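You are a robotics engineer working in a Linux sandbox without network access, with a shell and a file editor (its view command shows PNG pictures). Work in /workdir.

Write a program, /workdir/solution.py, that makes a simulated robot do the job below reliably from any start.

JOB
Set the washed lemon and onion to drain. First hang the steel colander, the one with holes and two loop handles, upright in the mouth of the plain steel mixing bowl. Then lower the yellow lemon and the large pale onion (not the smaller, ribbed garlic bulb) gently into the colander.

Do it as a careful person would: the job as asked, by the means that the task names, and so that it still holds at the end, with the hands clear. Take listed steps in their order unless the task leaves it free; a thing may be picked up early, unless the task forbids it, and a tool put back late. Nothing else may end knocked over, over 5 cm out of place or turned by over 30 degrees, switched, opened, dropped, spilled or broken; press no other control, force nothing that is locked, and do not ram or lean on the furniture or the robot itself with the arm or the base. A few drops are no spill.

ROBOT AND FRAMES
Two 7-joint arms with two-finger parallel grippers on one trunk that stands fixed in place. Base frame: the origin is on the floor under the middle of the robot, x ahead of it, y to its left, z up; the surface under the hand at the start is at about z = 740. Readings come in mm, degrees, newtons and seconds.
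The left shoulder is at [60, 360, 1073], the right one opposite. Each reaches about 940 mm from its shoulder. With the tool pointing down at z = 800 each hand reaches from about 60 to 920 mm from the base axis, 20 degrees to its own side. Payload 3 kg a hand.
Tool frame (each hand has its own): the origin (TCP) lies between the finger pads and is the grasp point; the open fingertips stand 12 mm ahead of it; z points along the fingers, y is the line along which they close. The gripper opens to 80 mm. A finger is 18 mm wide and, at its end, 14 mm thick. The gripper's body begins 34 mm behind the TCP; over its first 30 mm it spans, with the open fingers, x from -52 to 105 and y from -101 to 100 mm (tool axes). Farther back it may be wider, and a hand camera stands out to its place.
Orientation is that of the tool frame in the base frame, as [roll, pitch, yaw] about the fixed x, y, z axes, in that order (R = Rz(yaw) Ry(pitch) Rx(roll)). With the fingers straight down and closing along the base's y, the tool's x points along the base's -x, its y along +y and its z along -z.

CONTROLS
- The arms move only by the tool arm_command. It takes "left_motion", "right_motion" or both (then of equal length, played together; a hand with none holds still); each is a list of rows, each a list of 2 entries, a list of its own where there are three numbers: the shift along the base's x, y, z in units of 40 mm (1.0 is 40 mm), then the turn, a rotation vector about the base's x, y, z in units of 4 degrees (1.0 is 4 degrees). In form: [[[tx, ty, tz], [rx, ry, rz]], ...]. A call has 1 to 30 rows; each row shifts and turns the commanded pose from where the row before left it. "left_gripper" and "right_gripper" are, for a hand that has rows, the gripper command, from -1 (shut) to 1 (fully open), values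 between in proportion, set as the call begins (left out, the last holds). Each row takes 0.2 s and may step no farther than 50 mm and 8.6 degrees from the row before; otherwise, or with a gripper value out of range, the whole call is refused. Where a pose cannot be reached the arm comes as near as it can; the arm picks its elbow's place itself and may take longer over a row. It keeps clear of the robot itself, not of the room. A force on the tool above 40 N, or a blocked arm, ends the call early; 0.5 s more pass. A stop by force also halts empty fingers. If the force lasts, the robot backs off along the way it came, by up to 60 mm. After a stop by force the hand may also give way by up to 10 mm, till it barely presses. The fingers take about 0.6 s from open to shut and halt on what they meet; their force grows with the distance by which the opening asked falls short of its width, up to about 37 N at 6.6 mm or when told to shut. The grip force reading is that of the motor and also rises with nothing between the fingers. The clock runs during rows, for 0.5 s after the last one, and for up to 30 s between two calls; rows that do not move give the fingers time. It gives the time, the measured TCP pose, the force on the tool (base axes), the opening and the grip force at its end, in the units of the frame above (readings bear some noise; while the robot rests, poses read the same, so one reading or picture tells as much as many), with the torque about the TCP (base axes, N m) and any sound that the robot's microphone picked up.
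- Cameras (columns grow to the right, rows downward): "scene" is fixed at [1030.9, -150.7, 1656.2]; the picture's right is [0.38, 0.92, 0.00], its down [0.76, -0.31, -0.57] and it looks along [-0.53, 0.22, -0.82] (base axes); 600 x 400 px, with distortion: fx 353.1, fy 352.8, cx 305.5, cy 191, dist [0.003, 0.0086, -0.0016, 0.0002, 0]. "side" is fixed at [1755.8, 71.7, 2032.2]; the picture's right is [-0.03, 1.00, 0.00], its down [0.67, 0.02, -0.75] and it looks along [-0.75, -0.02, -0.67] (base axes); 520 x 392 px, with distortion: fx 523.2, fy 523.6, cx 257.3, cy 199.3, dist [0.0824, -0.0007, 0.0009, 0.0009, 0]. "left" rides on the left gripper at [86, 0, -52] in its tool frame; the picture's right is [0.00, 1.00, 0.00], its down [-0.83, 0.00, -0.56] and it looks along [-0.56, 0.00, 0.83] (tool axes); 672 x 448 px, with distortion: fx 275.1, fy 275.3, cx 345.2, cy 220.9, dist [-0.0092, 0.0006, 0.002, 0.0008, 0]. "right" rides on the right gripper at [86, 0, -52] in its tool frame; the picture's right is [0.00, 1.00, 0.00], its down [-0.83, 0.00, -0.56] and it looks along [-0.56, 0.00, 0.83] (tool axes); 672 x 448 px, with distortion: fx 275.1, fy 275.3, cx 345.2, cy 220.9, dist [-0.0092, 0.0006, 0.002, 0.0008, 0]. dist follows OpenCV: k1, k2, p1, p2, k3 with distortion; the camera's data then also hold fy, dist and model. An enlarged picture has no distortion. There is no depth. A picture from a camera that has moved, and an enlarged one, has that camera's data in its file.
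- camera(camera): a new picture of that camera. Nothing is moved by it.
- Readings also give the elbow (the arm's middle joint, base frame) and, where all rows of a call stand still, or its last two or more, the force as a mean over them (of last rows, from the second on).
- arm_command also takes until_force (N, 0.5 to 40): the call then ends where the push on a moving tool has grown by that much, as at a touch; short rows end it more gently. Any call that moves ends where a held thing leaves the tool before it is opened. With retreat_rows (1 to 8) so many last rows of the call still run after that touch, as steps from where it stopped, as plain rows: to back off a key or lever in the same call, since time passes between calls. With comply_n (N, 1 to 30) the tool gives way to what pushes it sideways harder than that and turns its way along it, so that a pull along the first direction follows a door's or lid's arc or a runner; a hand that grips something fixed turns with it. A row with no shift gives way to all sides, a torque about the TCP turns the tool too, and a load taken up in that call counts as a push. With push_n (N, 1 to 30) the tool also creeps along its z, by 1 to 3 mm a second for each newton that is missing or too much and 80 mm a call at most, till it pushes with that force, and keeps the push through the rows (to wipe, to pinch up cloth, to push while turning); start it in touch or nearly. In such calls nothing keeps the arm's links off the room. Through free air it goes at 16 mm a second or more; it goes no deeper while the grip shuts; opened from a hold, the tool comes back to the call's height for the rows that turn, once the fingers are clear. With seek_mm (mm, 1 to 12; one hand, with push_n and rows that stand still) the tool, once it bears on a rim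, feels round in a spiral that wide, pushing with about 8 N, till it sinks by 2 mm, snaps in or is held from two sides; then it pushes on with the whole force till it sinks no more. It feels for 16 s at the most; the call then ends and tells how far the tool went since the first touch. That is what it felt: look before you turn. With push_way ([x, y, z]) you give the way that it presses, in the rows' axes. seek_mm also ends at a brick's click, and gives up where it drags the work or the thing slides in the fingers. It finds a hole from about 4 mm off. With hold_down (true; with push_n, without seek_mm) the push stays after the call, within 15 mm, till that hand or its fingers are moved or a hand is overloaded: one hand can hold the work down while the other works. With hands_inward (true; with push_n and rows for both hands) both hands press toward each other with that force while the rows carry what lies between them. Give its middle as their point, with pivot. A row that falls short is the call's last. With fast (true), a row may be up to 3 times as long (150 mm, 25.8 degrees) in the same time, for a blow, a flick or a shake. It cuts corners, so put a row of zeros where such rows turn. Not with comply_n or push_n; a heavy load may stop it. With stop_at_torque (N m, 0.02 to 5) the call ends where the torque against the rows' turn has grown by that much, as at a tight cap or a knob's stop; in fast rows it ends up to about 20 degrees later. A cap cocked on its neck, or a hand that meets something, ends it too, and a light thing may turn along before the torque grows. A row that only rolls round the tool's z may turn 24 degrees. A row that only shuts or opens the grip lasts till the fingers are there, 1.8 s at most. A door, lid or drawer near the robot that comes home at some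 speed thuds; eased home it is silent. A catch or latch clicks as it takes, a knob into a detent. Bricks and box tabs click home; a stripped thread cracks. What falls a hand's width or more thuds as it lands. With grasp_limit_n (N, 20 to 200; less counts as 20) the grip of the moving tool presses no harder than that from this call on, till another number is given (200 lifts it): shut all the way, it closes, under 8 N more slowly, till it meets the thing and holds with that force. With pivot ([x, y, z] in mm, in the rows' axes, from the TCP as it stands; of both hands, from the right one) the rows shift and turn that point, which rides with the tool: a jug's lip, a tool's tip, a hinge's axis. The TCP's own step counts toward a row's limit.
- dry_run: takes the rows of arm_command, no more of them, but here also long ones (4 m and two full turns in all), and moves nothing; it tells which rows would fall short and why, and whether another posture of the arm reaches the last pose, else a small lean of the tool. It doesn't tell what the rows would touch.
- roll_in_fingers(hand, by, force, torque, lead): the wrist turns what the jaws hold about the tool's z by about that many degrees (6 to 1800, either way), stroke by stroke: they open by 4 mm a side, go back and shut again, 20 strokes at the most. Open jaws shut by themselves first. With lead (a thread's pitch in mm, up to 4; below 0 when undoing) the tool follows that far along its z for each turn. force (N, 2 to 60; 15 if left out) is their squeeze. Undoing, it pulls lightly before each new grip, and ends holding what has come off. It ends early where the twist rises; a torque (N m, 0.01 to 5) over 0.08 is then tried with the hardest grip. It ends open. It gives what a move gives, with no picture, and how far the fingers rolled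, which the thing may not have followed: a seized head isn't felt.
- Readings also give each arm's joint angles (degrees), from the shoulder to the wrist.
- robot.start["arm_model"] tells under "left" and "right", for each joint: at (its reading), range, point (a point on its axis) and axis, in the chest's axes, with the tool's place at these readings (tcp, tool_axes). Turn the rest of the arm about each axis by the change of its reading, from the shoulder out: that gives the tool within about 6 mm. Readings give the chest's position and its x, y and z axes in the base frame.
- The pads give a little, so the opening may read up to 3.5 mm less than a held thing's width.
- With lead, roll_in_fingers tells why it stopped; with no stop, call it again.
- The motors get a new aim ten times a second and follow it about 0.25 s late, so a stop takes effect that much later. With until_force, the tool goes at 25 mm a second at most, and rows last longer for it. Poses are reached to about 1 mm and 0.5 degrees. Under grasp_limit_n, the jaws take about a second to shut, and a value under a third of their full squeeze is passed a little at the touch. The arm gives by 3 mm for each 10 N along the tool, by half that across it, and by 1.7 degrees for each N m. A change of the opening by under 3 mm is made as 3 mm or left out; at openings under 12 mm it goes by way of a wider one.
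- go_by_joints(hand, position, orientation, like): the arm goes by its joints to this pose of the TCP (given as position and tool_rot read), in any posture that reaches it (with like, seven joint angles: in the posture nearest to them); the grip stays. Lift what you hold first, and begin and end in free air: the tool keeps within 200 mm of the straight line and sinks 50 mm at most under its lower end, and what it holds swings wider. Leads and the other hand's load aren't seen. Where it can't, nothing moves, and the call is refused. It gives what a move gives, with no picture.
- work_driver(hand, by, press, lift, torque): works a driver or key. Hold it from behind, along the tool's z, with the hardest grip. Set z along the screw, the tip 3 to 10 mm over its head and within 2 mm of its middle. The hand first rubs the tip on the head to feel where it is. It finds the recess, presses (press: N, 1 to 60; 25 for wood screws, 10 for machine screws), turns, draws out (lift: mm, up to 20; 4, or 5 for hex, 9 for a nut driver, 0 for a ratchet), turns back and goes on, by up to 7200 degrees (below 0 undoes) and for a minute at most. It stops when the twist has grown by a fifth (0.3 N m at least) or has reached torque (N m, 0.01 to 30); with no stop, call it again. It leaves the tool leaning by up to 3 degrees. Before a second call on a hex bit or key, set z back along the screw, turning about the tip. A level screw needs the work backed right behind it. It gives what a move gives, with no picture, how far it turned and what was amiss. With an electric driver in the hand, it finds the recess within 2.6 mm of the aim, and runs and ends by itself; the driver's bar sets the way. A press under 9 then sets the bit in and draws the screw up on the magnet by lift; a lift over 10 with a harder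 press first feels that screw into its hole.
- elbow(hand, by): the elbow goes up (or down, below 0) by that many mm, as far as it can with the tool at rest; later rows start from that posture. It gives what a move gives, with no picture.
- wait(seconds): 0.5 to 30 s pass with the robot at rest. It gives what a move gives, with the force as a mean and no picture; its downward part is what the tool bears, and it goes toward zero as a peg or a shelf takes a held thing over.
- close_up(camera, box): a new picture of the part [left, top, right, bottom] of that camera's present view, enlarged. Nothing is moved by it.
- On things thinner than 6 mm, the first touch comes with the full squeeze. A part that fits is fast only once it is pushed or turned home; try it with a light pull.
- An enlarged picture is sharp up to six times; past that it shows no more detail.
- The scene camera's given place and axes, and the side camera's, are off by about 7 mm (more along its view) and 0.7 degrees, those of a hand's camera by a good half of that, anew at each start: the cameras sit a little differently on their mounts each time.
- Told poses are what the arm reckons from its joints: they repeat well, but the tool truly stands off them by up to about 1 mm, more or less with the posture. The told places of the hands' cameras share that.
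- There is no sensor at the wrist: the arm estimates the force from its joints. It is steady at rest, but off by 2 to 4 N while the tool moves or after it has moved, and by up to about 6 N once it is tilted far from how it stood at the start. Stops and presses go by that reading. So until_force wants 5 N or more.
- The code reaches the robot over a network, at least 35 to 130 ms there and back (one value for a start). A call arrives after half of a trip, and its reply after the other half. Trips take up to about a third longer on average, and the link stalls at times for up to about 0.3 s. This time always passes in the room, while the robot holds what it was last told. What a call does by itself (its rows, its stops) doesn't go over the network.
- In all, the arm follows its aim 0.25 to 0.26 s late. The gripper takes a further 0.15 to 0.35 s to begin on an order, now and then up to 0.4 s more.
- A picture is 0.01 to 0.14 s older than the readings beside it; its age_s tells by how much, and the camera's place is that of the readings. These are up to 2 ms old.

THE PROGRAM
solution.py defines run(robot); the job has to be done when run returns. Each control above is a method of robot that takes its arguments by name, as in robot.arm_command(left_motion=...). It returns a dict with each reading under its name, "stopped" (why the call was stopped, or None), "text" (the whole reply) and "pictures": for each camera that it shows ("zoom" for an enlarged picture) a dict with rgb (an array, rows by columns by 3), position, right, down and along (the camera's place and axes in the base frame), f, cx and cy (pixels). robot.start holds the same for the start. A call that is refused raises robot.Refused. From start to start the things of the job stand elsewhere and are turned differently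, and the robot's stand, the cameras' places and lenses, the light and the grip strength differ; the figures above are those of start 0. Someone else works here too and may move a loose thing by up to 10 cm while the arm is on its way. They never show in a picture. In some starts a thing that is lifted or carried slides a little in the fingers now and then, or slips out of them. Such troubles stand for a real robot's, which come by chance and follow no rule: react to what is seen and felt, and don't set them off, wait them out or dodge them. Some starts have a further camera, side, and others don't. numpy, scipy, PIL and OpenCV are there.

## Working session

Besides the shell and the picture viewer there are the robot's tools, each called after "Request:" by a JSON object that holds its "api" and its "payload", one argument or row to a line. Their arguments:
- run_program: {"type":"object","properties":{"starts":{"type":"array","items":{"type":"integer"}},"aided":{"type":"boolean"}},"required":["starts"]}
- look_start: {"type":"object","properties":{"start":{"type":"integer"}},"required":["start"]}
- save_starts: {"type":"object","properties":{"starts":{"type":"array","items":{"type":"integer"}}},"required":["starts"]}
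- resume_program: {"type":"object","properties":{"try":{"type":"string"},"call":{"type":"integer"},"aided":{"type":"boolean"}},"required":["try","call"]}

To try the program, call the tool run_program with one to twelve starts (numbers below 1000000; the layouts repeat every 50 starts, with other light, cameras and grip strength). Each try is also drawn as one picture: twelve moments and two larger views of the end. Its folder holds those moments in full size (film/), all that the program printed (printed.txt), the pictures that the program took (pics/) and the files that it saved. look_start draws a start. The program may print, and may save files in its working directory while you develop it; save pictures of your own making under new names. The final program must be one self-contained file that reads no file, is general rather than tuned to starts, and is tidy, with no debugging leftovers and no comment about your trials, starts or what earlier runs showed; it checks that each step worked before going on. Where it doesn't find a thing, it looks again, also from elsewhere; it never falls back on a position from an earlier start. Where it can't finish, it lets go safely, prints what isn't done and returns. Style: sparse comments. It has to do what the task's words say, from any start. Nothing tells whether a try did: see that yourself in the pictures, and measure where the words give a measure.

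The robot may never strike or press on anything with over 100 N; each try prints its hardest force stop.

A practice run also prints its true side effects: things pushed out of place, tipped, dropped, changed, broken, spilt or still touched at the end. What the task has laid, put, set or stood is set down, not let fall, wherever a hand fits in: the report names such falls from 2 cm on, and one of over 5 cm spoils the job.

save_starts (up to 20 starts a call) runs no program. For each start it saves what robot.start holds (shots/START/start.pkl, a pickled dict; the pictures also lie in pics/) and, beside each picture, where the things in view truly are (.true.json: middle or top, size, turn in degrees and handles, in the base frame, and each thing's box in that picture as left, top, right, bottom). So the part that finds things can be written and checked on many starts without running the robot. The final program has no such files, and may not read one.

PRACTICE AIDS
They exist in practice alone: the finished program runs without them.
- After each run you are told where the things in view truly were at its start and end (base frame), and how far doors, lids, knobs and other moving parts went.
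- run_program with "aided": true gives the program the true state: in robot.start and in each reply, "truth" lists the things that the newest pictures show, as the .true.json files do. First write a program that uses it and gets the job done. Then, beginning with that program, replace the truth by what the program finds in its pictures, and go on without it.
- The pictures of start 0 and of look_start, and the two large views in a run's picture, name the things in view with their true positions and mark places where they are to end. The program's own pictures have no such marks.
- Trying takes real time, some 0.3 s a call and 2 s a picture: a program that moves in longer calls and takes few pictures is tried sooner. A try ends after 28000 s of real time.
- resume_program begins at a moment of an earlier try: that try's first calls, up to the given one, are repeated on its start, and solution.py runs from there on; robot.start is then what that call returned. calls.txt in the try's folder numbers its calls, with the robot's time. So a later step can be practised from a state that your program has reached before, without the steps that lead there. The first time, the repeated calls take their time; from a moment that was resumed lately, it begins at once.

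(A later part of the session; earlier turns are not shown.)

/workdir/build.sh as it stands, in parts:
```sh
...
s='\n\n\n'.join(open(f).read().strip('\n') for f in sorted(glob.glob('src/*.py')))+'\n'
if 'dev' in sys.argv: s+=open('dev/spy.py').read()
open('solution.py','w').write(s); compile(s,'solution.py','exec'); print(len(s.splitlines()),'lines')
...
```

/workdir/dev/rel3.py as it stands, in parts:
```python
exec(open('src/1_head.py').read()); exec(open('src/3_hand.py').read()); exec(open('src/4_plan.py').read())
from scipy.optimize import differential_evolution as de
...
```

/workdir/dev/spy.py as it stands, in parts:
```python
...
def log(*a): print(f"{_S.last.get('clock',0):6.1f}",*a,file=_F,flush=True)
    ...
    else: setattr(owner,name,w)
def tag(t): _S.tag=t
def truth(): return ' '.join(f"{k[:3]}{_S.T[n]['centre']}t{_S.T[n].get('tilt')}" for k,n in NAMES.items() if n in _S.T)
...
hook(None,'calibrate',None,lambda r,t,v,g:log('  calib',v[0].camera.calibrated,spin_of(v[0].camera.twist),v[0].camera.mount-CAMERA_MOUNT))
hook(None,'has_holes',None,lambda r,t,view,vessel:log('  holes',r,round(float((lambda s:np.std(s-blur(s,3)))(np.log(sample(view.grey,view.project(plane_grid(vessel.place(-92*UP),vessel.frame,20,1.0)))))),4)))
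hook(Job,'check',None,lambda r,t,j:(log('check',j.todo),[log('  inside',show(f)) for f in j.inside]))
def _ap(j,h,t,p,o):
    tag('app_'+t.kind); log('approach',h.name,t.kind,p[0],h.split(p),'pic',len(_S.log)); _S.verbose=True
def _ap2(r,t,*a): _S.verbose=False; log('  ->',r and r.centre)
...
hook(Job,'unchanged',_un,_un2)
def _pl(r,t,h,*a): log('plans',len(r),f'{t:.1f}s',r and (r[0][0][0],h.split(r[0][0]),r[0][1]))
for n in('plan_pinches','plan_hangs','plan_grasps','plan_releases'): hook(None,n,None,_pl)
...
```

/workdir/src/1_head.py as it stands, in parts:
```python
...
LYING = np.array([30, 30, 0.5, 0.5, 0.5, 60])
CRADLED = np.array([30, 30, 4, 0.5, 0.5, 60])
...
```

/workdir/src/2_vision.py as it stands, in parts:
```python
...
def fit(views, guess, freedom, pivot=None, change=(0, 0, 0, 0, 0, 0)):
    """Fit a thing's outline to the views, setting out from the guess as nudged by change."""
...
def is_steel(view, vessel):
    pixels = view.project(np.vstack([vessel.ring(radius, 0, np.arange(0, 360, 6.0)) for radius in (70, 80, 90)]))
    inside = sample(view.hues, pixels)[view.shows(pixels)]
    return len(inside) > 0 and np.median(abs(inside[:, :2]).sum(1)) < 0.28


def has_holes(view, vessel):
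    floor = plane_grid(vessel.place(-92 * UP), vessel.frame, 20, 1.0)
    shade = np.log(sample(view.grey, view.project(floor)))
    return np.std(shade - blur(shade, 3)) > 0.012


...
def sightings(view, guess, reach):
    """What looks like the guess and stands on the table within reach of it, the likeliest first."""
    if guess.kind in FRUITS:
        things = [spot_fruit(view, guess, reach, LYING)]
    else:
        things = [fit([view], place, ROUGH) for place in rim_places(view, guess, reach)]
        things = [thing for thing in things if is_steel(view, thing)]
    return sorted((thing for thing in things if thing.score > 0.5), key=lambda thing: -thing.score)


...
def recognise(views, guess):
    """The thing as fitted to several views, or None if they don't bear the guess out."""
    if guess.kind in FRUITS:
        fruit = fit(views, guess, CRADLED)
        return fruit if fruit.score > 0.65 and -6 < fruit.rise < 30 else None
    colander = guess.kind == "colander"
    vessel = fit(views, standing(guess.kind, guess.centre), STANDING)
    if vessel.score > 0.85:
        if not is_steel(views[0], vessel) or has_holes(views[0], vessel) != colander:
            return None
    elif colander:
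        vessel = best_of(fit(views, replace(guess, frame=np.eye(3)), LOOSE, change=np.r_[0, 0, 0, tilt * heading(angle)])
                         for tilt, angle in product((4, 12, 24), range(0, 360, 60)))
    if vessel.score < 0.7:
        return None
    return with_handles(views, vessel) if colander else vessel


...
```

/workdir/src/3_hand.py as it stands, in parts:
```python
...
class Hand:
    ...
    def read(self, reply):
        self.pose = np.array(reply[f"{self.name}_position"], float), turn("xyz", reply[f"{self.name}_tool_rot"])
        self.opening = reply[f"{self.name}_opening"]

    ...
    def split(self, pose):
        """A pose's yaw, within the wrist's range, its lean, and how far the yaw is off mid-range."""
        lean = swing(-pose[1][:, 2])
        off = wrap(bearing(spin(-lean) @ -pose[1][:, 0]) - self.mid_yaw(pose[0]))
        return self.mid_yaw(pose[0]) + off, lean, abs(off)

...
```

View /workdir/runs/011_start2/film.png

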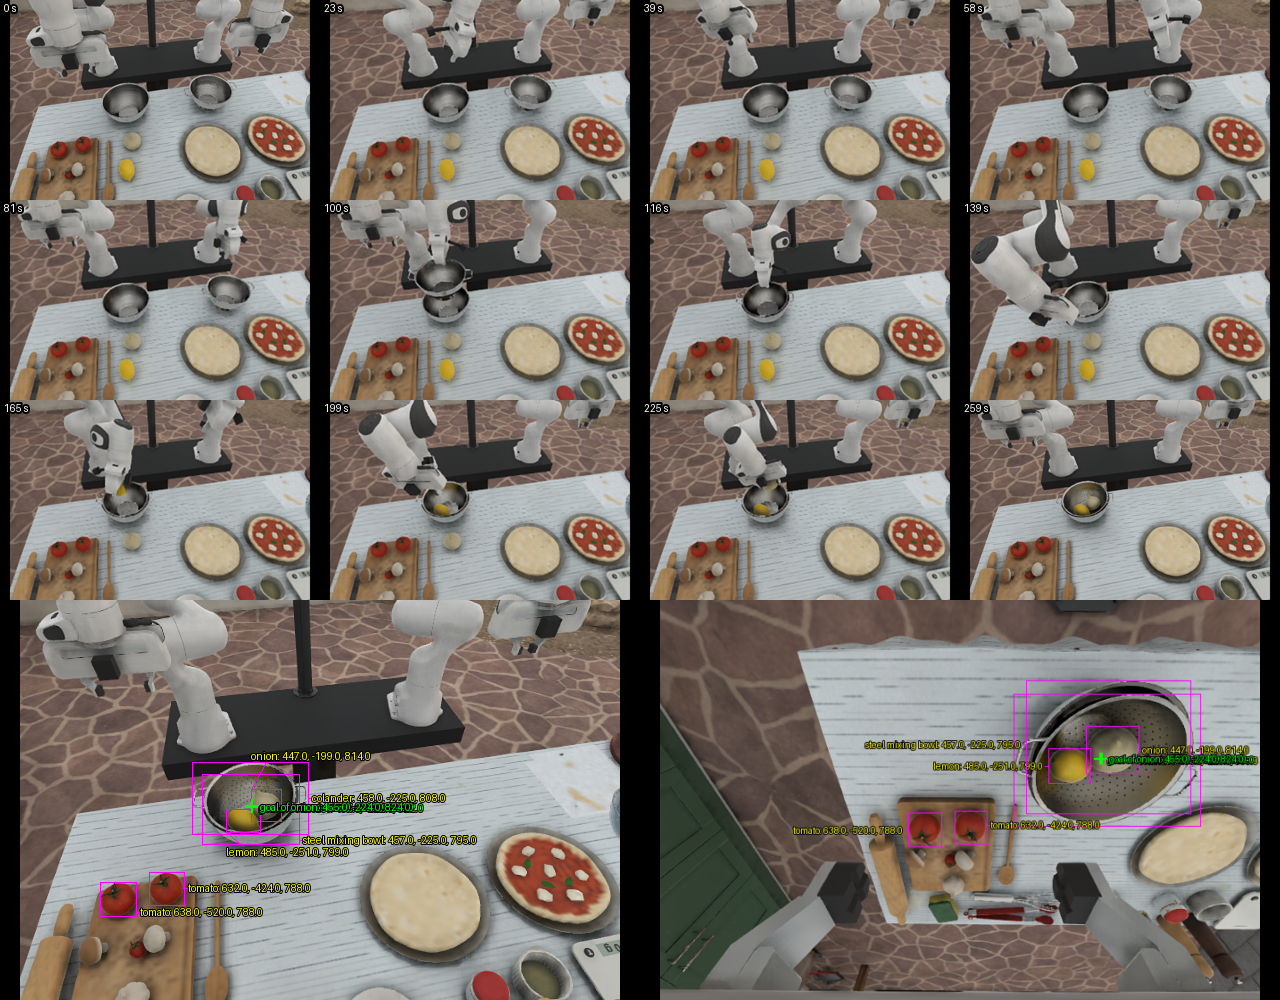

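```bash
cd /workdir && cat > dev/sub.py <<'EOF'
def sub(f,a,b):
    s=open(f).read(); assert s.count(a)==1,(f,a,s.count(a)); open(f,'w').write(s.replace(a,b))
H='src/1_head.py';V='src/2_vision.py';D='src/3_hand.py';P='src/4_plan.py';J='src/5_job.py'
EOF
python3 - <<'EOF'
import sys; sys.path.insert(0,'dev')
from sub import *
sub(V,'''        things = [thing for thing in things if is_steel(view, thing)]
''','''        things = [replace(thing, score=thing.score * is_steel(view, thing) * (1 - abs(thing.rise) / 100)
                          * (1 if has_holes(view, thing) == (guess.kind == "colander") else 0.75)) for thing in things]
''')
sub(V,'''        fruit = fit(views, guess, CRADLED)
        return fruit if fruit.score > 0.65 and -6 < fruit.rise < 30 else None
''','''        fruit = fit(views, guess, CRADLED)
        if abs(fruit.rise) < 8:
            fruit = fit(views, guess, LYING)
        return fruit if fruit.score > 0.65 and -8 < fruit.rise < 30 else None
''')
sub('dev/spy.py',"lambda r,t,view,vessel:log('  holes'","lambda r,t,view,vessel:_S.tag.startswith('ex') and log('  holes'")
s=open('dev/spy.py').read().replace("h.split(p)","sp(h,p)").replace("h.split(r[0][0])","sp(h,r[0][0])").replace("def tag(t)","def sp(h,p): y,l,o=h.split(p); return f'yaw{y:.0f} lean{l[:2]}'\ndef tag(t)").replace("r and (r[0][0][0],sp(h,r[0][0]),r[0][1])","r and f'{r[0][0][0]} {sp(h,r[0][0])} {r[0][1]:.0f}'")
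open('dev/spy.py','w').write(s)
EOF
./build.sh dev
```

```text
1101 lines
```

Request:
{"api": "run_program", "payload": {
  "starts": [0,1,3,4,5,6,7,8,9,10],
  "aided": true
}}

```text
start 0: the program ran to its end; ended at 255 s after 158 calls; force stops 0; side effects: none; picture: runs/012_start0/film.png
truly, at the start (base frame, mm): colander middle [470.0, 200.0, 796.0], turned 90.0 degrees; mixing bowl top [417.0, -159.0, 744.0], turned 7.0 degrees; lemon middle [727.0, -210.0, 768.0], turned 179.0 degrees; onion middle [832.0, -179.0, 779.0], turned -157.0 degrees; steel mixing bowl middle [417.0, -159.0, 795.0], turned 7.0 degrees; piece of mozzarella middle [720.0, 359.0, 754.0], turned 71.0 degrees; piece of mozzarella middle [673.0, 409.0, 754.0], turned 114.0 degrees; basil leaf middle [704.0, 391.0, 752.0], turned 140.0 degrees; plain pizza base middle [740.0, 120.0, 750.0], turned 80.0 degrees; piece of mozzarella middle [734.0, 427.0, 754.0], turned 160.0 degrees; pizza pan middle [740.0, 120.0, 747.0], turned 0.0 degrees; basil leaf middle [764.0, 405.0, 752.0], turned 50.0 degrees; piece of mozzarella middle [788.0, 379.0, 754.0], turned 54.0 degrees; margherita pizza middle [740.0, 425.0, 750.0], turned 40.0 degrees; piece of mozzarella middle [694.0, 475.0, 754.0], turned 167.0 degrees; pizza pan middle [740.0, 425.0, 747.0], turned 0.0 degrees
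truly, at the end (base frame, mm): colander middle [418.0, -159.0, 808.0], turned 80.0 degrees; mixing bowl top [417.0, -159.0, 744.0], turned 8.0 degrees; lemon middle [428.0, -190.0, 799.0], turned -142.0 degrees; onion middle [408.0, -129.0, 814.0], turned -127.0 degrees; tomato middle [632.0, -424.0, 788.0]; steel mixing bowl middle [417.0, -159.0, 795.0], turned 8.0 degrees; tomato middle [638.0, -520.0, 788.0]
truly, parts that move: dial turns from 0 (shut) to 355 (open) degrees: 0 at the start, 0 to 0 on the way, 0 at the end
The colander hangs in the bowl, with the lemon and the onion in it.

start 1: the program ran to its end; ended at 240 s after 145 calls; force stops 0; side effects: none; picture: runs/012_start1/film.png
truly, at the start (base frame, mm): colander middle [570.0, 200.0, 796.0], turned 90.0 degrees; mixing bowl top [522.0, -141.0, 744.0], turned 0.0 degrees; lemon middle [830.0, -80.0, 768.0], turned -3.0 degrees; onion middle [803.0, -180.0, 779.0], turned 126.0 degrees; steel mixing bowl middle [522.0, -141.0, 795.0], turned 0.0 degrees; tomato middle [732.0, -424.0, 788.0]; mushroom middle [837.0, -434.0, 782.0], turned 37.0 degrees; wooden spoon middle [840.0, -326.0, 747.0], turned 0.0 degrees; tomato middle [738.0, -520.0, 788.0]; cherry tomato middle [850.0, -470.0, 776.0], turned 30.0 degrees; piece of mozzarella middle [773.0, 409.0, 754.0], turned 114.0 degrees
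truly, at the end (base frame, mm): colander middle [523.0, -141.0, 808.0], turned 91.0 degrees; mixing bowl top [522.0, -141.0, 744.0], turned 0.0 degrees; lemon middle [558.0, -134.0, 797.0], turned 108.0 degrees; onion middle [502.0, -170.0, 814.0], turned 19.0 degrees
truly, parts that move: dial turns from 0 (shut) to 355 (open) degrees: 0 at the start, 0 to 0 on the way, 0 at the end
The colander hangs in the bowl, with the lemon and the onion in it.

start 3: the program ran to its end; ended at 278 s after 192 calls; force stops 0; side effects: none; picture: runs/012_start3/film.png
truly, at the start (base frame, mm): colander middle [419.0, 234.0, 796.0], turned -95.0 degrees; mixing bowl top [455.0, -106.0, 744.0], turned -84.0 degrees; lemon middle [658.0, -108.0, 768.0], turned -92.0 degrees; onion middle [761.0, -212.0, 779.0], turned 98.0 degrees; steel mixing bowl middle [455.0, -106.0, 795.0], turned -84.0 degrees; tomato middle [632.0, -424.0, 788.0]; piece of mozzarella middle [673.0, 409.0, 754.0], turned 114.0 degrees; wooden spoon middle [740.0, -326.0, 747.0], turned 0.0 degrees; piece of mozzarella middle [720.0, 359.0, 754.0], turned 71.0 degrees; basil leaf middle [704.0, 391.0, 752.0], turned 140.0 degrees; mushroom middle [737.0, -434.0, 782.0], turned 37.0 degrees
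truly, at the end (base frame, mm): colander middle [419.0, 234.0, 796.0], turned -95.0 degrees; mixing bowl top [455.0, -106.0, 744.0], turned -84.0 degrees; lemon middle [658.0, -108.0, 768.0], turned -92.0 degrees; onion middle [761.0, -212.0, 779.0], turned 98.0 degrees; tomato middle [632.0, -424.0, 788.0]; tomato middle [638.0, -520.0, 788.0]
truly, parts that move: dial turns from 0 (shut) to 355 (open) degrees: 0 at the start, 0 to 0 on the way, 0 at the end; pepper mill top turns from 0 (shut) to 360 (open) degrees: 0 at the start, 0 to 0 on the way, 0 at the end
Not done: placing the colander, the lemon, the onion, because 6 tries at the colander failed.

start 4: the program ran to its end; ended at 241 s after 140 calls; force stops 0; side effects: none; picture: runs/012_start4/film.png
truly, at the start (base frame, mm): colander middle [520.0, 200.0, 796.0], turned 90.0 degrees; mixing bowl top [504.0, -224.0, 744.0], turned -99.0 degrees; lemon middle [860.0, -184.0, 768.0], turned 62.0 degrees; onion middle [711.0, -179.0, 779.0], turned -111.0 degrees; steel mixing bowl middle [504.0, -224.0, 795.0], turned -99.0 degrees; tomato middle [682.0, -424.0, 788.0]; mushroom middle [787.0, -434.0, 782.0], turned 37.0 degrees; wooden spoon middle [790.0, -326.0, 747.0], turned 0.0 degrees; tomato middle [688.0, -520.0, 788.0]; cherry tomato middle [800.0, -470.0, 776.0], turned 30.0 degrees; piece of mozzarella middle [770.0, 359.0, 754.0], turned 71.0 degrees; wooden board middle [790.0, -475.0, 751.0], turned 0.0 degrees; piece of mozzarella middle [723.0, 409.0, 754.0], turned 114.0 degrees; basil leaf middle [754.0, 391.0, 752.0], turned 140.0 degrees; plain pizza base middle [790.0, 120.0, 750.0], turned 80.0 degrees; pizza pan middle [790.0, 120.0, 747.0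], turned 0.0 degrees
truly, at the end (base frame, mm): colander middle [504.0, -224.0, 808.0], turned 80.0 degrees; mixing bowl top [504.0, -224.0, 744.0], turned -99.0 degrees; lemon middle [545.0, -218.0, 800.0], turned 123.0 degrees; onion middle [477.0, -218.0, 813.0], turned -149.0 degrees; steel mixing bowl middle [504.0, -224.0, 795.0], turned -99.0 degrees
truly, parts that move: dial turns from 0 (shut) to 355 (open) degrees: 0 at the start, 0 to 0 on the way, 0 at the end
The colander hangs in the bowl, with the lemon and the onion in it.

start 5: the program ran to its end; ended at 235 s after 142 calls; force stops 0; side effects: none; picture: runs/012_start5/film.png
truly, at the start (base frame, mm): colander middle [397.0, 173.0, 796.0], turned 91.0 degrees; mixing bowl top [422.0, -157.0, 744.0], turned 17.0 degrees; lemon middle [733.0, -218.0, 768.0], turned 62.0 degrees; onion middle [836.0, -101.0, 779.0], turned 173.0 degrees; piece of mozzarella middle [673.0, 409.0, 754.0], turned 114.0 degrees; piece of mozzarella middle [720.0, 359.0, 754.0], turned 71.0 degrees; basil leaf middle [704.0, 391.0, 752.0], turned 140.0 degrees; steel mixing bowl middle [422.0, -157.0, 795.0], turned 17.0 degrees; piece of mozzarella middle [734.0, 427.0, 754.0], turned 160.0 degrees; plain pizza base middle [740.0, 120.0, 750.0], turned 80.0 degrees; pizza pan middle [740.0, 120.0, 747.0], turned 0.0 degrees; margherita pizza middle [740.0, 425.0, 750.0], turned 40.0 degrees; piece of mozzarella middle [694.0, 475.0, 754.0], turned 167.0 degrees; basil leaf middle [764.0, 405.0, 752.0], turned 50.0 degrees; piece of mozzarella middle [788.0, 379.0, 754.0], turned 54.0 degrees; pizza pan middle [740.0, 425.0, 747.0], turned 0.0 degrees
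truly, at the end (base frame, mm): colander middle [422.0, -157.0, 808.0], turned 60.0 degrees; mixing bowl top [422.0, -157.0, 744.0], turned 17.0 degrees; lemon middle [451.0, -182.0, 798.0], turned 59.0 degrees; onion middle [409.0, -142.0, 814.0], turned 115.0 degrees; tomato middle [632.0, -424.0, 788.0]; steel mixing bowl middle [422.0, -157.0, 795.0], turned 17.0 degrees; tomato middle [638.0, -520.0, 788.0]
truly, parts that move: dial turns from 0 (shut) to 355 (open) degrees: 0 at the start, 0 to 0 on the way, 0 at the end
The colander hangs in the bowl, with the lemon and the onion in it.

start 6: the program ran to its end; ended at 226 s after 131 calls; force stops 0; side effects: none; picture: runs/012_start6/film.png
truly, at the start (base frame, mm): colander middle [509.0, 163.0, 796.0], turned 84.0 degrees; mixing bowl top [590.0, -120.0, 744.0], turned 0.0 degrees; lemon middle [797.0, -143.0, 768.0], turned -136.0 degrees; onion middle [632.0, -333.0, 779.0], turned 174.0 degrees; tomato middle [732.0, -424.0, 788.0]; steel mixing bowl middle [590.0, -120.0, 795.0], turned 0.0 degrees; tomato middle [738.0, -520.0, 788.0]; mushroom middle [837.0, -434.0, 782.0], turned 37.0 degrees; wooden spoon middle [840.0, -326.0, 747.0], turned 0.0 degrees; cherry tomato middle [850.0, -470.0, 776.0], turned 30.0 degrees; plain pizza base middle [840.0, 120.0, 750.0], turned 80.0 degrees; wooden board middle [840.0, -475.0, 751.0], turned 0.0 degrees; pizza pan middle [840.0, 120.0, 747.0], turned 0.0 degrees; mushroom middle [838.0, -550.0, 781.0], turned 38.0 degrees; piece of mozzarella middle [820.0, 359.0, 754.0], turned 71.0 degrees; piece of mozzarella middle [773.0, 409.0, 754.0], turned 114.0 degrees
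truly, at the end (base frame, mm): colander middle [590.0, -120.0, 808.0], turned 80.0 degrees; mixing bowl top [590.0, -120.0, 744.0], turned 0.0 degrees; lemon middle [628.0, -124.0, 799.0], turned -74.0 degrees; onion middle [563.0, -131.0, 815.0], turned -78.0 degrees
The colander hangs in the bowl, with the lemon and the onion in it.

start 7: the program ran to its end; ended at 409 s after 295 calls; force stops 0; side effects: none; picture: runs/012_start7/film.png
truly, at the start (base frame, mm): colander middle [470.0, 200.0, 796.0], turned 90.0 degrees; mixing bowl top [462.0, -171.0, 744.0], turned 180.0 degrees; lemon middle [763.0, -116.0, 768.0], turned -104.0 degrees; onion middle [674.0, -142.0, 779.0], turned -179.0 degrees; steel mixing bowl middle [462.0, -171.0, 795.0], turned 180.0 degrees; piece of mozzarella middle [720.0, 359.0, 754.0], turned 71.0 degrees; piece of mozzarella middle [673.0, 409.0, 754.0], turned 114.0 degrees; basil leaf middle [704.0, 391.0, 752.0], turned 140.0 degrees; plain pizza base middle [740.0, 120.0, 750.0], turned 80.0 degrees; pizza pan middle [740.0, 120.0, 747.0], turned 0.0 degrees; piece of mozzarella middle [734.0, 427.0, 754.0], turned 160.0 degrees; basil leaf middle [764.0, 405.0, 752.0], turned 50.0 degrees; piece of mozzarella middle [788.0, 379.0, 754.0], turned 54.0 degrees; margherita pizza middle [740.0, 425.0, 750.0], turned 40.0 degrees; piece of mozzarella middle [694.0, 475.0, 754.0], turned 167.0 degrees; pizza pan middle [740.0, 425.0, 747.0], turned 0.0 degrees
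truly, at the end (base frame, mm): colander middle [462.0, -171.0, 808.0], turned 81.0 degrees; mixing bowl top [462.0, -171.0, 744.0], turned -180.0 degrees; lemon middle [478.0, -201.0, 798.0], turned -128.0 degrees; onion middle [462.0, -136.0, 815.0], turned -164.0 degrees; tomato middle [632.0, -424.0, 788.0]; steel mixing bowl middle [462.0, -171.0, 795.0], turned -180.0 degrees; tomato middle [638.0, -520.0, 788.0]
truly, parts that move: dial turns from 0 (shut) to 355 (open) degrees: 0 at the start, 0 to 0 on the way, 0 at the end
The colander hangs in the bowl, with the lemon and the onion in it.

start 8: the program ran to its end; ended at 231 s after 133 calls; force stops 1, the hardest at 40 N; side effects: none; picture: runs/012_start8/film.png
truly, at the start (base frame, mm): colander middle [570.0, 150.0, 796.0], turned 90.0 degrees; mixing bowl top [528.0, -342.0, 744.0], turned 80.0 degrees; lemon middle [930.0, -224.0, 768.0], turned -180.0 degrees; onion middle [759.0, -289.0, 779.0], turned -150.0 degrees; steel mixing bowl middle [528.0, -342.0, 795.0], turned 80.0 degrees; piece of mozzarella middle [773.0, 359.0, 754.0], turned 114.0 degrees; tomato middle [732.0, -474.0, 788.0]; piece of mozzarella middle [820.0, 309.0, 754.0], turned 71.0 degrees; basil leaf middle [804.0, 341.0, 752.0], turned 140.0 degrees; plain pizza base middle [840.0, 70.0, 750.0], turned 80.0 degrees; pizza pan middle [840.0, 70.0, 747.0], turned 0.0 degrees; piece of mozzarella middle [834.0, 377.0, 754.0], turned 160.0 degrees; piece of mozzarella middle [794.0, 425.0, 754.0], turned 167.0 degrees; margherita pizza middle [840.0, 375.0, 750.0], turned 40.0 degrees; basil leaf middle [864.0, 355.0, 752.0], turned 50.0 degrees; pizza pan middle [840.0, 375.0, 747.0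], turned 0.0 degrees
truly, at the end (base frame, mm): colander middle [528.0, -342.0, 808.0], turned 60.0 degrees; mixing bowl top [528.0, -342.0, 744.0], turned 80.0 degrees; lemon middle [543.0, -378.0, 799.0], turned -130.0 degrees; onion middle [539.0, -313.0, 812.0], turned 89.0 degrees; steel mixing bowl middle [528.0, -342.0, 795.0], turned 80.0 degrees
The colander hangs in the bowl, with the lemon and the onion in it.

start 9: the program ran to its end; ended at 254 s after 154 calls; force stops 0; side effects: none; picture: runs/012_start9/film.png
truly, at the start (base frame, mm): colander middle [520.0, 250.0, 796.0], turned 90.0 degrees; mixing bowl top [493.0, -88.0, 744.0], turned -16.0 degrees; lemon middle [873.0, -84.0, 768.0], turned -30.0 degrees; onion middle [723.0, -152.0, 779.0], turned -82.0 degrees; steel mixing bowl middle [493.0, -88.0, 795.0], turned -16.0 degrees; plain pizza base middle [790.0, 170.0, 750.0], turned 80.0 degrees; pizza pan middle [790.0, 170.0, 747.0], turned 0.0 degrees
truly, at the end (base frame, mm): colander middle [479.0, -92.0, 808.0], turned 87.0 degrees; mixing bowl top [478.0, -92.0, 744.0], turned -18.0 degrees; lemon middle [513.0, -78.0, 797.0], turned -70.0 degrees; onion middle [450.0, -81.0, 816.0], turned -148.0 degrees
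truly, parts that move: dial turns from 0 (shut) to 355 (open) degrees: 0 at the start, 0 to 0 on the way, 0 at the end
The colander hangs in the bowl, with the lemon and the onion in it.

start 10: the program ran to its end; ended at 247 s after 141 calls; force stops 0; side effects: none; picture: runs/012_start10/film.png
truly, at the start (base frame, mm): colander middle [520.0, 150.0, 796.0], turned 90.0 degrees; mixing bowl top [478.0, -134.0, 744.0], turned 6.0 degrees; lemon middle [658.0, -162.0, 768.0], turned 72.0 degrees; onion middle [581.0, -351.0, 779.0], turned 150.0 degrees; steel mixing bowl middle [478.0, -134.0, 795.0], turned 6.0 degrees
truly, at the end (base frame, mm): colander middle [479.0, -134.0, 808.0], turned 80.0 degrees; mixing bowl top [478.0, -134.0, 744.0], turned 6.0 degrees; lemon middle [509.0, -118.0, 799.0], turned 162.0 degrees; onion middle [479.0, -164.0, 811.0], turned 132.0 degrees
truly, parts that move: dial turns from 0 (shut) to 355 (open) degrees: 0 at the start, 0 to 0 on the way, 0 at the end
The colander hangs in the bowl, with the lemon and the onion in it.
```

```bash
cd /workdir; head -60 runs/012_start3/dev.txt | cut -c1-200
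```

```text
  11.0 survey colander [419.2 231.3 846.8] s0.95 tilt0.0 yaw0 | err [ 0.2 -2.7 -4.5] yaw-85 T0
  11.0 survey lemon [ 655.7 -109.5  768.2] s1.00 tilt0.0 yaw91 | err [-2.3 -1.5  0.2] yaw3 T0
  11.0 survey bowl [ 451.6 -104.8  851.9] s0.98 tilt0.0 yaw0 | err [-3.4  1.2  2.4] yaw84 T0
  11.0 survey onion [ 759.1 -210.6  769. ] s1.00 tilt0.0 yaw0 | err [-1.9  1.4 -0. ] yaw82 T0
  11.0 examine right bowl [ 451.6 -104.8  851.9] pic 4
  24.7   calib True [ 0.  0. -0.] [-4.1 -0.9  2.1]
  24.7   holes False 0.0023
  24.7   -> bowl [ 455.4 -105.8  849.5] s1.00 tilt0.0 yaw-0 | err [0.4 0.2 0. ] yaw84 T0 0.5s
  24.7 examine left colander [419.2 231.3 846.8] pic 7
  43.0   calib False [0. 0. 0.] [0. 0. 0.]
  43.0   -> None 1.5s
  43.0 examine left colander [419.2 231.3 846.8] pic 10
  58.2   calib False [0. 0. 0.] [0. 0. 0.]
  58.2   -> None 1.4s
  65.3   holes True 0.0274
  65.3   holes False 0.0031
  65.3   holes False 0.0097
  65.3   holes True 0.0563
  65.3 examine left colander [419.3 231.4 847.2] pic 14
  77.9   calib False [0. 0. 0.] [0. 0. 0.]
  77.9   -> None 1.4s
  77.9 examine right colander [456.1 -91.7 865.7] pic 17
  91.1   -> None 0.9s
  94.1   holes False 0.0018
  94.1   holes True 0.0276
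  94.1   holes True 0.0314
  94.1   holes False 0.0048
  94.1 examine right colander [ 457.7 -111.7  868.5] pic 20
 101.3   -> None 0.9s
 101.3 examine right colander [ 256.2 -185.1  851.6] pic 22
 109.0   -> None 0.8s
 116.3   holes False 0.0031
 116.3   holes True 0.0841
 116.3   holes True 0.0668
 116.3   holes True 0.06
 123.1   holes False 0.0062
 123.1   holes True 0.0543
 123.1   holes True 0.0323
 123.1   holes True 0.0476
 128.8   holes True 0.0609
 128.8   holes True 0.0532
 128.8   holes True 0.0215
 128.8   holes True 0.0374
 128.8 examine left colander [418.3 235.6 851.5] pic 27
 142.8   calib False [0. 0. 0.] [0. 0. 0.]
 142.8   -> None 1.4s
 142.8 examine left colander [672.1 706.  844.2] pic 30
 158.9   calib False [0. 0. 0.] [ 1.2  1.8 -4.5]
 158.9   -> colander [679.9 718.  837.9] s0.82 tilt2.8 yaw100 | err [260.9 484.  -13.4] yaw15 T0 1.5s
 158.9 check ['colander', 'lemon', 'onion']
 158.9 plans 23 0.0s [584.  701.  821.7] yaw-80 lean[  2.2 -14.6] 36
 158.9 approach left colander [584.  701.  821.7] yaw-80 lean[  2.2 -14.6] pic 33
 163.1     fit colander [675.5 722.1 837.7] s0.44 tilt2.8 yaw100 | err [256.5 488.1 -13.6] yaw15 T0
 163.1   -> None
 164.8 examine left colander [679.9 718.  837.9] pic 34
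 178.9   calib True [ 0.5  0.9 -0.3] [ 1.5  3.8 -3.8]
 178.9   -> colander [682.2 718.2 842.8] s0.71 tilt3.0 yaw86 | err [263.2 484.2  -8.5] yaw1 T0 1.5s
 178.9 check ['colander', 'lemon', 'onion']
 178.9 plans 26 0.0s [584.4 724.4 830.8] yaw-94 lean[ -3.8 -12.1] 36
 178.9 approach left colander [584.4 724.4 830.8] yaw-94 lean[ -3.8 -12.1] pic 37
```

```bash
cd /workdir && grep -v "    fit" runs/012_start7/dev.txt | cut -c1-190 | head -120
```

```text
  10.5 survey bowl [ 462.2 -181.   840.5] s0.91 tilt0.1 yaw0 | err [  0.2 -10.   -9. ] yaw0 T0
  10.5 survey colander [467.1 201.6 854.7] s0.97 tilt0.0 yaw-0 | err [-2.9  1.6  3.4] yaw90 T0
  10.5 survey lemon [ 756.1 -131.8  768.2] s1.00 tilt0.0 yaw77 | err [ -6.9 -15.8   0.2] yaw1 T0
  10.5 survey onion [ 670.3 -154.3  769. ] s1.00 tilt0.0 yaw-0 | err [ -3.7 -12.3  -0. ] yaw-1 T0
  10.5 examine right bowl [ 462.2 -181.   840.5] pic 4
  23.4   calib True [ 0.  -1.4  0.1] [ 3.1 -0.9 -9.9]
  23.4   holes False 0.0035
  23.4   -> bowl [ 461.7 -172.3  849.9] s0.99 tilt0.0 yaw-0 | err [-0.3 -1.3  0.4] yaw-0 T0 0.5s
  23.4 examine left colander [467.1 201.6 854.7] pic 7
  40.8   calib True [ 0.2 -0.2  0. ] [-2.3 -2.6  3.6]
  40.8   holes True 0.0381
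  40.8   -> colander [469.8 200.4 851.5] s1.00 tilt0.0 yaw90 | err [-0.2  0.4  0.2] yaw0 T0 0.5s
  40.8 check ['colander', 'lemon', 'onion']
  40.8 plans 30 0.0s [371.8 200.4 840. ] yaw-90 lean[  0. -12.] 36
  40.8 approach left colander [371.8 200.4 840. ] yaw-90 lean[  0. -12.] pic 10
  48.1   -> None
  50.6 examine left colander [469.8 200.4 851.5] pic 12
  57.7   holes True 0.0346
  57.7   -> colander [438.6 113.9 851.5] s1.00 tilt0.0 yaw90 | err [0.6 0.9 0.2] yaw-0 T0 0.2s
  57.7 check ['colander', 'lemon', 'onion']
  57.7 plans 30 0.0s [340.6 113.9 840. ] yaw-90 lean[  0. -12.] 36
  57.7 approach left colander [340.6 113.9 840. ] yaw-90 lean[  0. -12.] pic 14
  70.2   -> [ 0.  98.2  9.1]
  72.2 take True 2.8 call 48
  75.2 plans 27 0.0s [ 364.8 -155.2  866.3] yaw-100 lean[-1.6 -9.4] 0
  79.6 review left [ 363.7 -154.7  995.6] 2.8 pic 17 load colander [ 460.7 -171.6 1002.3] s1.00 tilt2.8 yaw80 | err [3.7 1.4 1. ] yaw0 T3
  84.0   -> False
  86.0 plans 27 0.0s [ 365.8 -153.6  866.6] yaw-96 lean[  0.3 -10. ] 0
  86.8 review left [ 364.8 -153.   995.5] 2.8 pic 19 load colander [ 460.7 -172.  1003. ] s0.77 tilt2.6 yaw80 | err [ 0.7 -8.   0.7] yaw-4 T3
  86.8   -> True
  91.2 review left [ 364.8 -153.1  911.7] 2.8 pic 21 load colander [ 460.7 -172.1  919.2] s0.77 tilt2.6 yaw80 | err [ 0.7 -8.1  0.9] yaw-4 T3
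  91.2   -> False
  93.1 plans 27 0.0s [ 360.  -157.6  866.4] yaw-96 lean[  0.3 -10. ] 0
  95.1 review left [ 358.8 -156.8  996. ] 2.8 pic 23 load colander [ 454.8 -175.2 1003.6] s0.77 tilt2.5 yaw80 | err [ 0.8 -8.2  0.3] yaw-4 T3
  96.0   -> False
  97.9 plans 27 0.0s [ 362.9 -154.7  866.2] yaw-96 lean[  0.3 -10. ] 0
  98.7 review left [ 361.3 -154.2  996.3] 2.8 pic 25 load colander [ 457.3 -172.6 1003.9] s0.77 tilt2.5 yaw80 | err [ 0.3 -8.6  0.6] yaw-4 T3
  99.6   -> True
 103.9 review left [ 361.3 -154.   912.4] 2.8 pic 27 load colander [ 457.3 -172.4  920. ] s0.77 tilt2.5 yaw80 | err [ 0.3 -8.4  0.7] yaw-4 T3
 103.9   -> False
 105.9 plans 27 0.0s [ 359.6 -157.   866. ] yaw-96 lean[  0.3 -10. ] 0
 107.9 review left [ 357.9 -156.   996.7] 2.8 pic 29 load colander [ 453.9 -174.4 1004.3] s0.77 tilt2.5 yaw80 | err [ 0.9 -8.4 -0. ] yaw-4 T3
 108.8   -> False
 110.7 plans 27 0.0s [ 362.9 -154.   865.9] yaw-96 lean[  0.3 -10. ] 0
 111.5 review left [ 361.4 -153.4  997.2] 2.8 pic 31 load colander [ 457.4 -171.8 1004.8] s0.77 tilt2.5 yaw80 | err [ 0.4 -7.8  0.5] yaw-4 T3
 112.3   -> True
 116.7 review left [ 361.6 -152.9  913.2] 2.8 pic 33 load colander [ 457.6 -171.3  920.6] s0.77 tilt2.6 yaw80 | err [ 0.6 -8.3  0.3] yaw-4 T3
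 116.7   -> False
 118.7 PUT BACK True
 129.6 release left [338.2 114.8 842.3] 2.8 [435.2 106.3 853.3] call 100
 129.6   truth col[436.0, 113.0, 797.0]t0 bow[462.0, -171.0, 795.0]t0 lem[763.0, -116.0, 768.0]t0 oni[674.0, -142.0, 779.0]t0
 134.2 examine left colander [436.8 105.6 851.5] pic 36
 146.3   holes True 0.0398
 146.3   -> colander [435.1 112.9 851.5] s1.00 tilt0.0 yaw90 | err [ 0.1 -0.1  0.2] yaw0 T0 0.2s
 146.3 check ['colander', 'lemon', 'onion']
 146.3 plans 30 0.0s [337.1 112.9 840. ] yaw-90 lean[ -0. -12.] 36
 146.3 approach left colander [337.1 112.9 840. ] yaw-90 lean[ -0. -12.] pic 38
 158.9   -> [ 0.  98.2  9.1]
 160.9 take True 2.8 call 119
 163.9 plans 26 0.0s [ 363.1 -162.5  865.6] yaw-100 lean[-1.6 -9.4] 0
 168.5 review left [ 362.4 -162.4  995.8] 2.8 pic 41 load colander [ 459.4 -179.4 1002.7] s1.00 tilt2.7 yaw80 | err [3.4 1.6 1.4] yaw0 T3
 172.9   -> False
 174.8 plans 28 0.0s [ 359.  -158.2  865.6] yaw-100 lean[-1.6 -9.4] 0
 175.6 review left [ 357.8 -157.5  995.9] 2.8 pic 43 load colander [ 454.8 -174.5 1002.8] s1.00 tilt2.7 yaw80 | err [2.8 1.5 1.5] yaw0 T3
 176.4   -> False
 178.2 plans 27 0.0s [ 359.9 -156.5  865.9] yaw-96 lean[  0.3 -10.2] 0
 179.1 review left [ 358.7 -156.2  995.7] 2.8 pic 45 load colander [ 454.7 -175.3 1002.6] s0.79 tilt2.6 yaw80 | err [ 0.7 -8.3  0.3] yaw-4 T3
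 179.1   -> False
 181.1 plans 27 0.0s [ 364.6 -152.5  865.8] yaw-96 lean[  0.3 -10.2] 0
 181.9 review left [ 363.6 -151.5  996.3] 2.8 pic 47 load colander [ 459.6 -170.4 1003.1] s0.79 tilt2.7 yaw80 | err [ 0.6 -8.4  0.8] yaw-4 T3
 182.7   -> False
 184.7 plans 27 0.0s [ 362.6 -156.5  865.7] yaw-96 lean[  0.3 -10.2] 0
 185.5 review left [ 361.5 -155.6  996.2] 2.8 pic 49 load colander [ 457.5 -174.7 1003. ] s0.79 tilt2.7 yaw80 | err [ 0.5 -8.7  0.7] yaw-4 T3
 186.3   -> False
 188.3 plans 27 0.0s [ 362.6 -156.5  865.7] yaw-96 lean[  0.3 -10.2] 0
 189.1 review left [ 361.7 -155.5  996.3] 2.8 pic 51 load colander [ 457.7 -174.4 1003.1] s0.79 tilt2.7 yaw80 | err [ 0.7 -8.4  0.8] yaw-4 T3
 189.1   -> False
 191.1 PUT BACK True
 200.0 release left [335.8 114.6 841.2] 2.8 [432.9 106.3 851.9] call 160
 200.0   truth col[434.0, 113.0, 796.0]t0 bow[462.0, -171.0, 795.0]t0 lem[763.0, -116.0, 768.0]t0 oni[674.0, -142.0, 779.0]t0
 203.8 examine left colander [433.5 105.6 851.5] pic 54
 216.0   holes True 0.0395
 216.0   -> colander [433.7 113.6 851.5] s1.00 tilt0.0 yaw90 | err [-0.3  0.6  0.2] yaw0 T0 0.3s
 216.0 check ['colander', 'lemon', 'onion']
 216.0 plans 30 0.0s [335.7 113.6 840. ] yaw-90 lean[ -0. -12.] 36
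 216.0 approach left colander [335.7 113.6 840. ] yaw-90 lean[ -0. -12.] pic 56
 227.7   -> [ 0.  98.2  9.1]
 229.8 take True 2.8 call 178
 233.5 plans 27 0.0s [ 361.7 -158.2  865.3] yaw-100 lean[-1.6 -9.4] 0
 237.9 review left [ 362.4 -157.4  994.3] 2.8 pic 59 load colander [ 459.3 -174.3 1001.7] s1.00 tilt2.4 yaw80 | err [2.3 0.7 2.4] yaw0 T3
 242.3   -> False
 244.1 plans 27 0.0s [ 362.6 -156.7  865.7] yaw-96 lean[  0.4 -10.3] 0
 245.0 review left [ 362.8 -155.8  994.6] 2.8 pic 61 load colander [ 458.7 -174.7 1001.8] s0.76 tilt2.5 yaw80 | err [-0.3 -8.7  1.5] yaw-4 T2
 245.0   -> False
 246.9 plans 27 0.0s [ 364.6 -152.6  865.7] yaw-96 lean[  0.4 -10.3] 0
 247.8 review left [ 364.7 -151.8  994.7] 2.8 pic 63 load colander [ 460.6 -170.7 1001.9] s0.76 tilt2.5 yaw80 | err [-0.4 -8.7  1.6] yaw-4 T2
 248.6   -> True
 253.0 review left [ 364.5 -152.   909.9] 2.8 pic 65 load colander [ 460.4 -171.   917.1] s0.76 tilt2.5 yaw80 | err [-0.6 -9.   1.8] yaw-4 T2
 253.0   -> False
 254.9 plans 27 0.0s [ 359.5 -156.5  865.5] yaw-96 lean[  0.4 -10.3] 0
 257.0 review left [ 359.8 -155.4  994.4] 2.8 pic 67 load colander [ 455.7 -174.3 1001.6] s0.76 tilt2.5 yaw80 | err [-0.3 -8.3  1.3] yaw-4 T2
 257.8   -> True
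 262.2 review left [ 359.5 -155.6  909.1] 2.8 pic 69 load colander [ 455.4 -174.6  916.3] s0.76 tilt2.5 yaw80 | err [ 0.4 -8.6  2. ] yaw-4 T2
 262.2   -> True
 267.6 release left [ 360.  -155.8  864.3] 2.8 [ 455.9 -174.8  872. ] call 212
 267.6   truth col[456.0, -166.0, 815.0]t2 bow[462.0, -171.0, 795.0]t0 lem[763.0, -116.0, 768.0]t0 oni[674.0, -142.0, 779.0]t0
 271.4 examine right colander [ 455.9 -174.8  872. ] pic 72
 284.9   -> colander [ 466.9 -172.3  862.9] s1.00 tilt5.3 yaw82 | err [ 4.9 -1.3 -0.4] yaw1 T6 0.9s
 284.9 check ['lemon', 'onion']
 284.9 examine right lemon [ 756.1 -131.8  768.2] pic 74
 292.3   -> lemon [ 762. -120.  768.] s0.99 tilt0.1 yaw78 | err [-1. -4.  0.] yaw2 T0 0.3s
 292.3 plans 127 0.4s [ 762.2 -119.7  769.8] yaw70 lean[-11.3   4.1] 76
 292.3 approach right lemon [ 762.2 -119.7  769.8] yaw70 lean[-11.3   4.1] pic 76
 305.0   -> [-0.  -0.   1.8]
 307.6 take True 54.2 call 237
 310.6 plans 10 0.2s [ 477.6 -203.   808.4] yaw52 lean[-18.5  -3.2] 3
 315.6 review right [ 476.  -204.5  938.7] 54.0 pic 79 load lemon [ 476.1 -205.1  937. ] s0.99 tilt13.8 yaw61 | err [-2.9 -6.1 -0. ] yaw1 T19
 320.2   -> True
 324.6 review right [ 476.3 -204.4  852.7] 54.0 pic 81 load lemon [ 476.4 -205.   851. ] s0.99 tilt13.7 yaw61 | err [-2.6 -6.  -0. ] yaw1 T19
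 324.6   -> True
```

```bash
cd /workdir && for s in 8 9; do echo == $s; grep -B6 -A6 "STOP\|failed" runs/012_start$s/dev.txt | cut -c1-200 | head -70; done; grep -h "calib\|holes" runs/012_start*/dev.txt | cut -c1-100 | awk '{$1="";print}' | tr '\n' ';'
```

```text
== 8
 204.5 review right [ 535.1 -311.2  860.3] 71.8 pic 39 load onion [ 534.8 -309.4  856.2] s1.00 tilt25.8 yaw-120 | err [ 5.8 -1.4  2.2] yaw-28 T26
 204.5     fit onion [ 533.  -308.5  855.6] s0.98 tilt26.3 yaw-121 | err [ 4.  -0.5  1.6] yaw-29 T26
 204.5     fit colander [ 532.3 -345.6  863.1] s0.99 tilt5.5 yaw60 | err [ 4.3 -3.6 -0.2] yaw-0 T6
 204.5   -> True
 210.2 release right [ 535.5 -311.7  812.4] 71.8 [ 535.2 -309.9  808.3] call 121
 210.2   truth col[528.0, -342.0, 808.0]t6 bow[528.0, -342.0, 795.0]t0 lem[541.0, -378.0, 799.0]t18 oni[529.0, -308.0, 816.0]t26
 211.4   STOP 123 right [536.2, -312.3, 814.9] 80.0 stopped in row 1 (right hand): the force on the tool passed its limit at 40 N (the readings are from after the
 213.2 examine right colander [ 531.7 -345.6  863. ] pic 42
 226.2   -> colander [ 531.5 -344.9  862.8] s1.00 tilt4.7 yaw60 | err [ 3.5 -2.9 -0.5] yaw-0 T5 0.9s
 226.2 check []
 226.2   inside lemon [ 539.8 -382.8  801. ] s0.93 tilt0.0 yaw47 | err [-3.2 -4.8  2. ] yaw-3 T18
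 226.2   inside onion [ 540.5 -312.9  804.1] s0.98 tilt0.0 yaw0 | err [1.5 0.1 2.1] yaw-89 T12
 231.1 END 133 calls 44 pics col[528.0, -342.0, 808.0]t5 bow[528.0, -342.0, 795.0]t0 lem[543.0, -378.0, 799.0]t18 oni[539.0, -313.0, 812.0]t12
== 9
 156.6     fit colander [483.4 -91.3 864. ] s0.79 tilt4.5 yaw90 | err [4.4 0.7 0.7] yaw3 T5
 156.6   -> True
 161.2 review right [514.6 -93.3 852.4] 53.1 pic 35 load lemon [515.6 -93.6 849. ] s0.93 tilt30.0 yaw-71 | err [ 0.6 -2.6 -0. ] yaw3 T30
 161.2     fit lemon [516.4 -89.5 843.7] s1.00 tilt24.7 yaw-74 | err [ 0.4  1.5 -5.3] yaw-0 T30
 161.2     fit colander [482.7 -88.9 864.1] s0.80 tilt4.5 yaw90 | err [3.7 3.1 0.8] yaw3 T5
 161.2   -> True
 167.2   STOP 108 right [514.4, -92.8, 805.9] 53.1 stopped in row 24 (right hand): the force on the tool changed by as much as was asked; the commanded pose now 
 167.2   move failed right [514.4 -92.8 805.9] goal [513.9 -93.9 805.6] 0.1
 167.2 release right [514.4 -92.8 805.9] 53.1 [515.4 -93.1 802.5] call 108
 167.2   truth col[479.0, -92.0, 808.0]t5 bow[478.0, -92.0, 795.0]t0 lem[515.0, -90.0, 803.0]t30 oni[723.0, -152.0, 779.0]t0
 171.1 examine right colander [483.1 -91.2 864.3] pic 38
 184.3   -> colander [482.7 -90.6 863.7] s1.00 tilt4.5 yaw86 | err [3.7 1.4 0.4] yaw-1 T5 0.9s
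 184.3 check ['onion']
 184.3   inside lemon [513.3 -80.1 801.7] s1.00 tilt0.0 yaw-66 | err [ 1.3 -2.1  4.7] yaw1 T3
 calib True [-0. -0.2 0.1] [ 1.7 0.6 -1.4]; holes False 0.0054; calib True [ 0.1 -0.7 0.2] [ 3.7 -5.3 0.5]; holes True 0.0693; holes True 0.0645; calib True [ 0.1 -0.5 -0.2] [-0.4 1. -0.3]; holes False 0.005; calib True [ 0.4 -0.4 -0.4] [-6.9 -2.9 5.7]; holes True 0.0537; calib True [-0.3 0. 0.2] [ 2.4 1.3 -1.5]; holes False 0.0025; calib True [ 0.2 -0.6 0.2] [ 6.3 3.2 -3.6]; holes True 0.055; holes True 0.0506; calib True [ 0. 0. -0.] [-4.1 -0.9 2.1]; holes False 0.0023; calib False [0. 0. 0.] [0. 0. 0.]; calib False [0. 0. 0.] [0. 0. 0.]; holes True 0.0274; holes False 0.0031; holes False 0.0097; holes True 0.0563; calib False [0. 0. 0.] [0. 0. 0.]; holes False 0.0018; holes True 0.0276; holes True 0.0314; holes False 0.0048; holes False 0.0031; holes True 0.0841; holes True 0.0668; holes True 0.06; holes False 0.0062; holes True 0.0543; holes True 0.0323; holes True 0.0476; holes True 0.0609; holes True 0.0532; holes True 0.0215; holes True 0.0374; calib False [0. 0. 0.] [0. 0. 0.]; calib False [0. 0. 0.] [ 1.2 1.8 -4.5]; calib True [ 0.5 0.9 -0.3] [ 1.5 3.8 -3.8]; holes True 0.0278; holes False 0.0035; holes False 0.0081; holes True 0.0574; calib True [-0.1 -0.4 0.2] [1.2 2.4 1.3]; holes False 0.0028; calib True [-0.1 0.3 0.4] [-2.5 -3.2 9.8]; holes True 0.034; calib True [-0.1 -0.2 0.1] [-6.9 4. 5. ]; holes False 0.0035; calib True [ 0.3 -0.2 0. ] [-5. -0.8 2.7]; holes True 0.0267; holes True 0.027; calib True [ 0.4 -0. -0.1] [-1.2 -0. 4.5]; holes False 0.0069; calib True [ 0.4 -0.2 0.3] [-1.8 0.6 3.9]; holes True 0.0356; calib True [ 0. -1.4 0.1] [ 3.1 -0.9 -9.9]; holes False 0.0035; calib True [ 0.2 -0.2 0. ] [-2.3 -2.6 3.6]; holes True 0.0381; holes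 True 0.0346; holes True 0.0398; holes True 0.0395; calib True [ 0.1 0.2 -0.4] [-7.2 -0.6 3.7]; holes False 0.0032; calib True [ 0.3 0.2 -0.2] [ 5.6 -0.1 -6.2]; holes True 0.0437; calib True [ 0.4 -0.4 0.1] [ 1.7 -3.2 0.3]; holes False 0.0048; calib True [ 0.6 -0.3 -0.1] [-0.5 -2.1 0.8]; holes True 0.0319;
```

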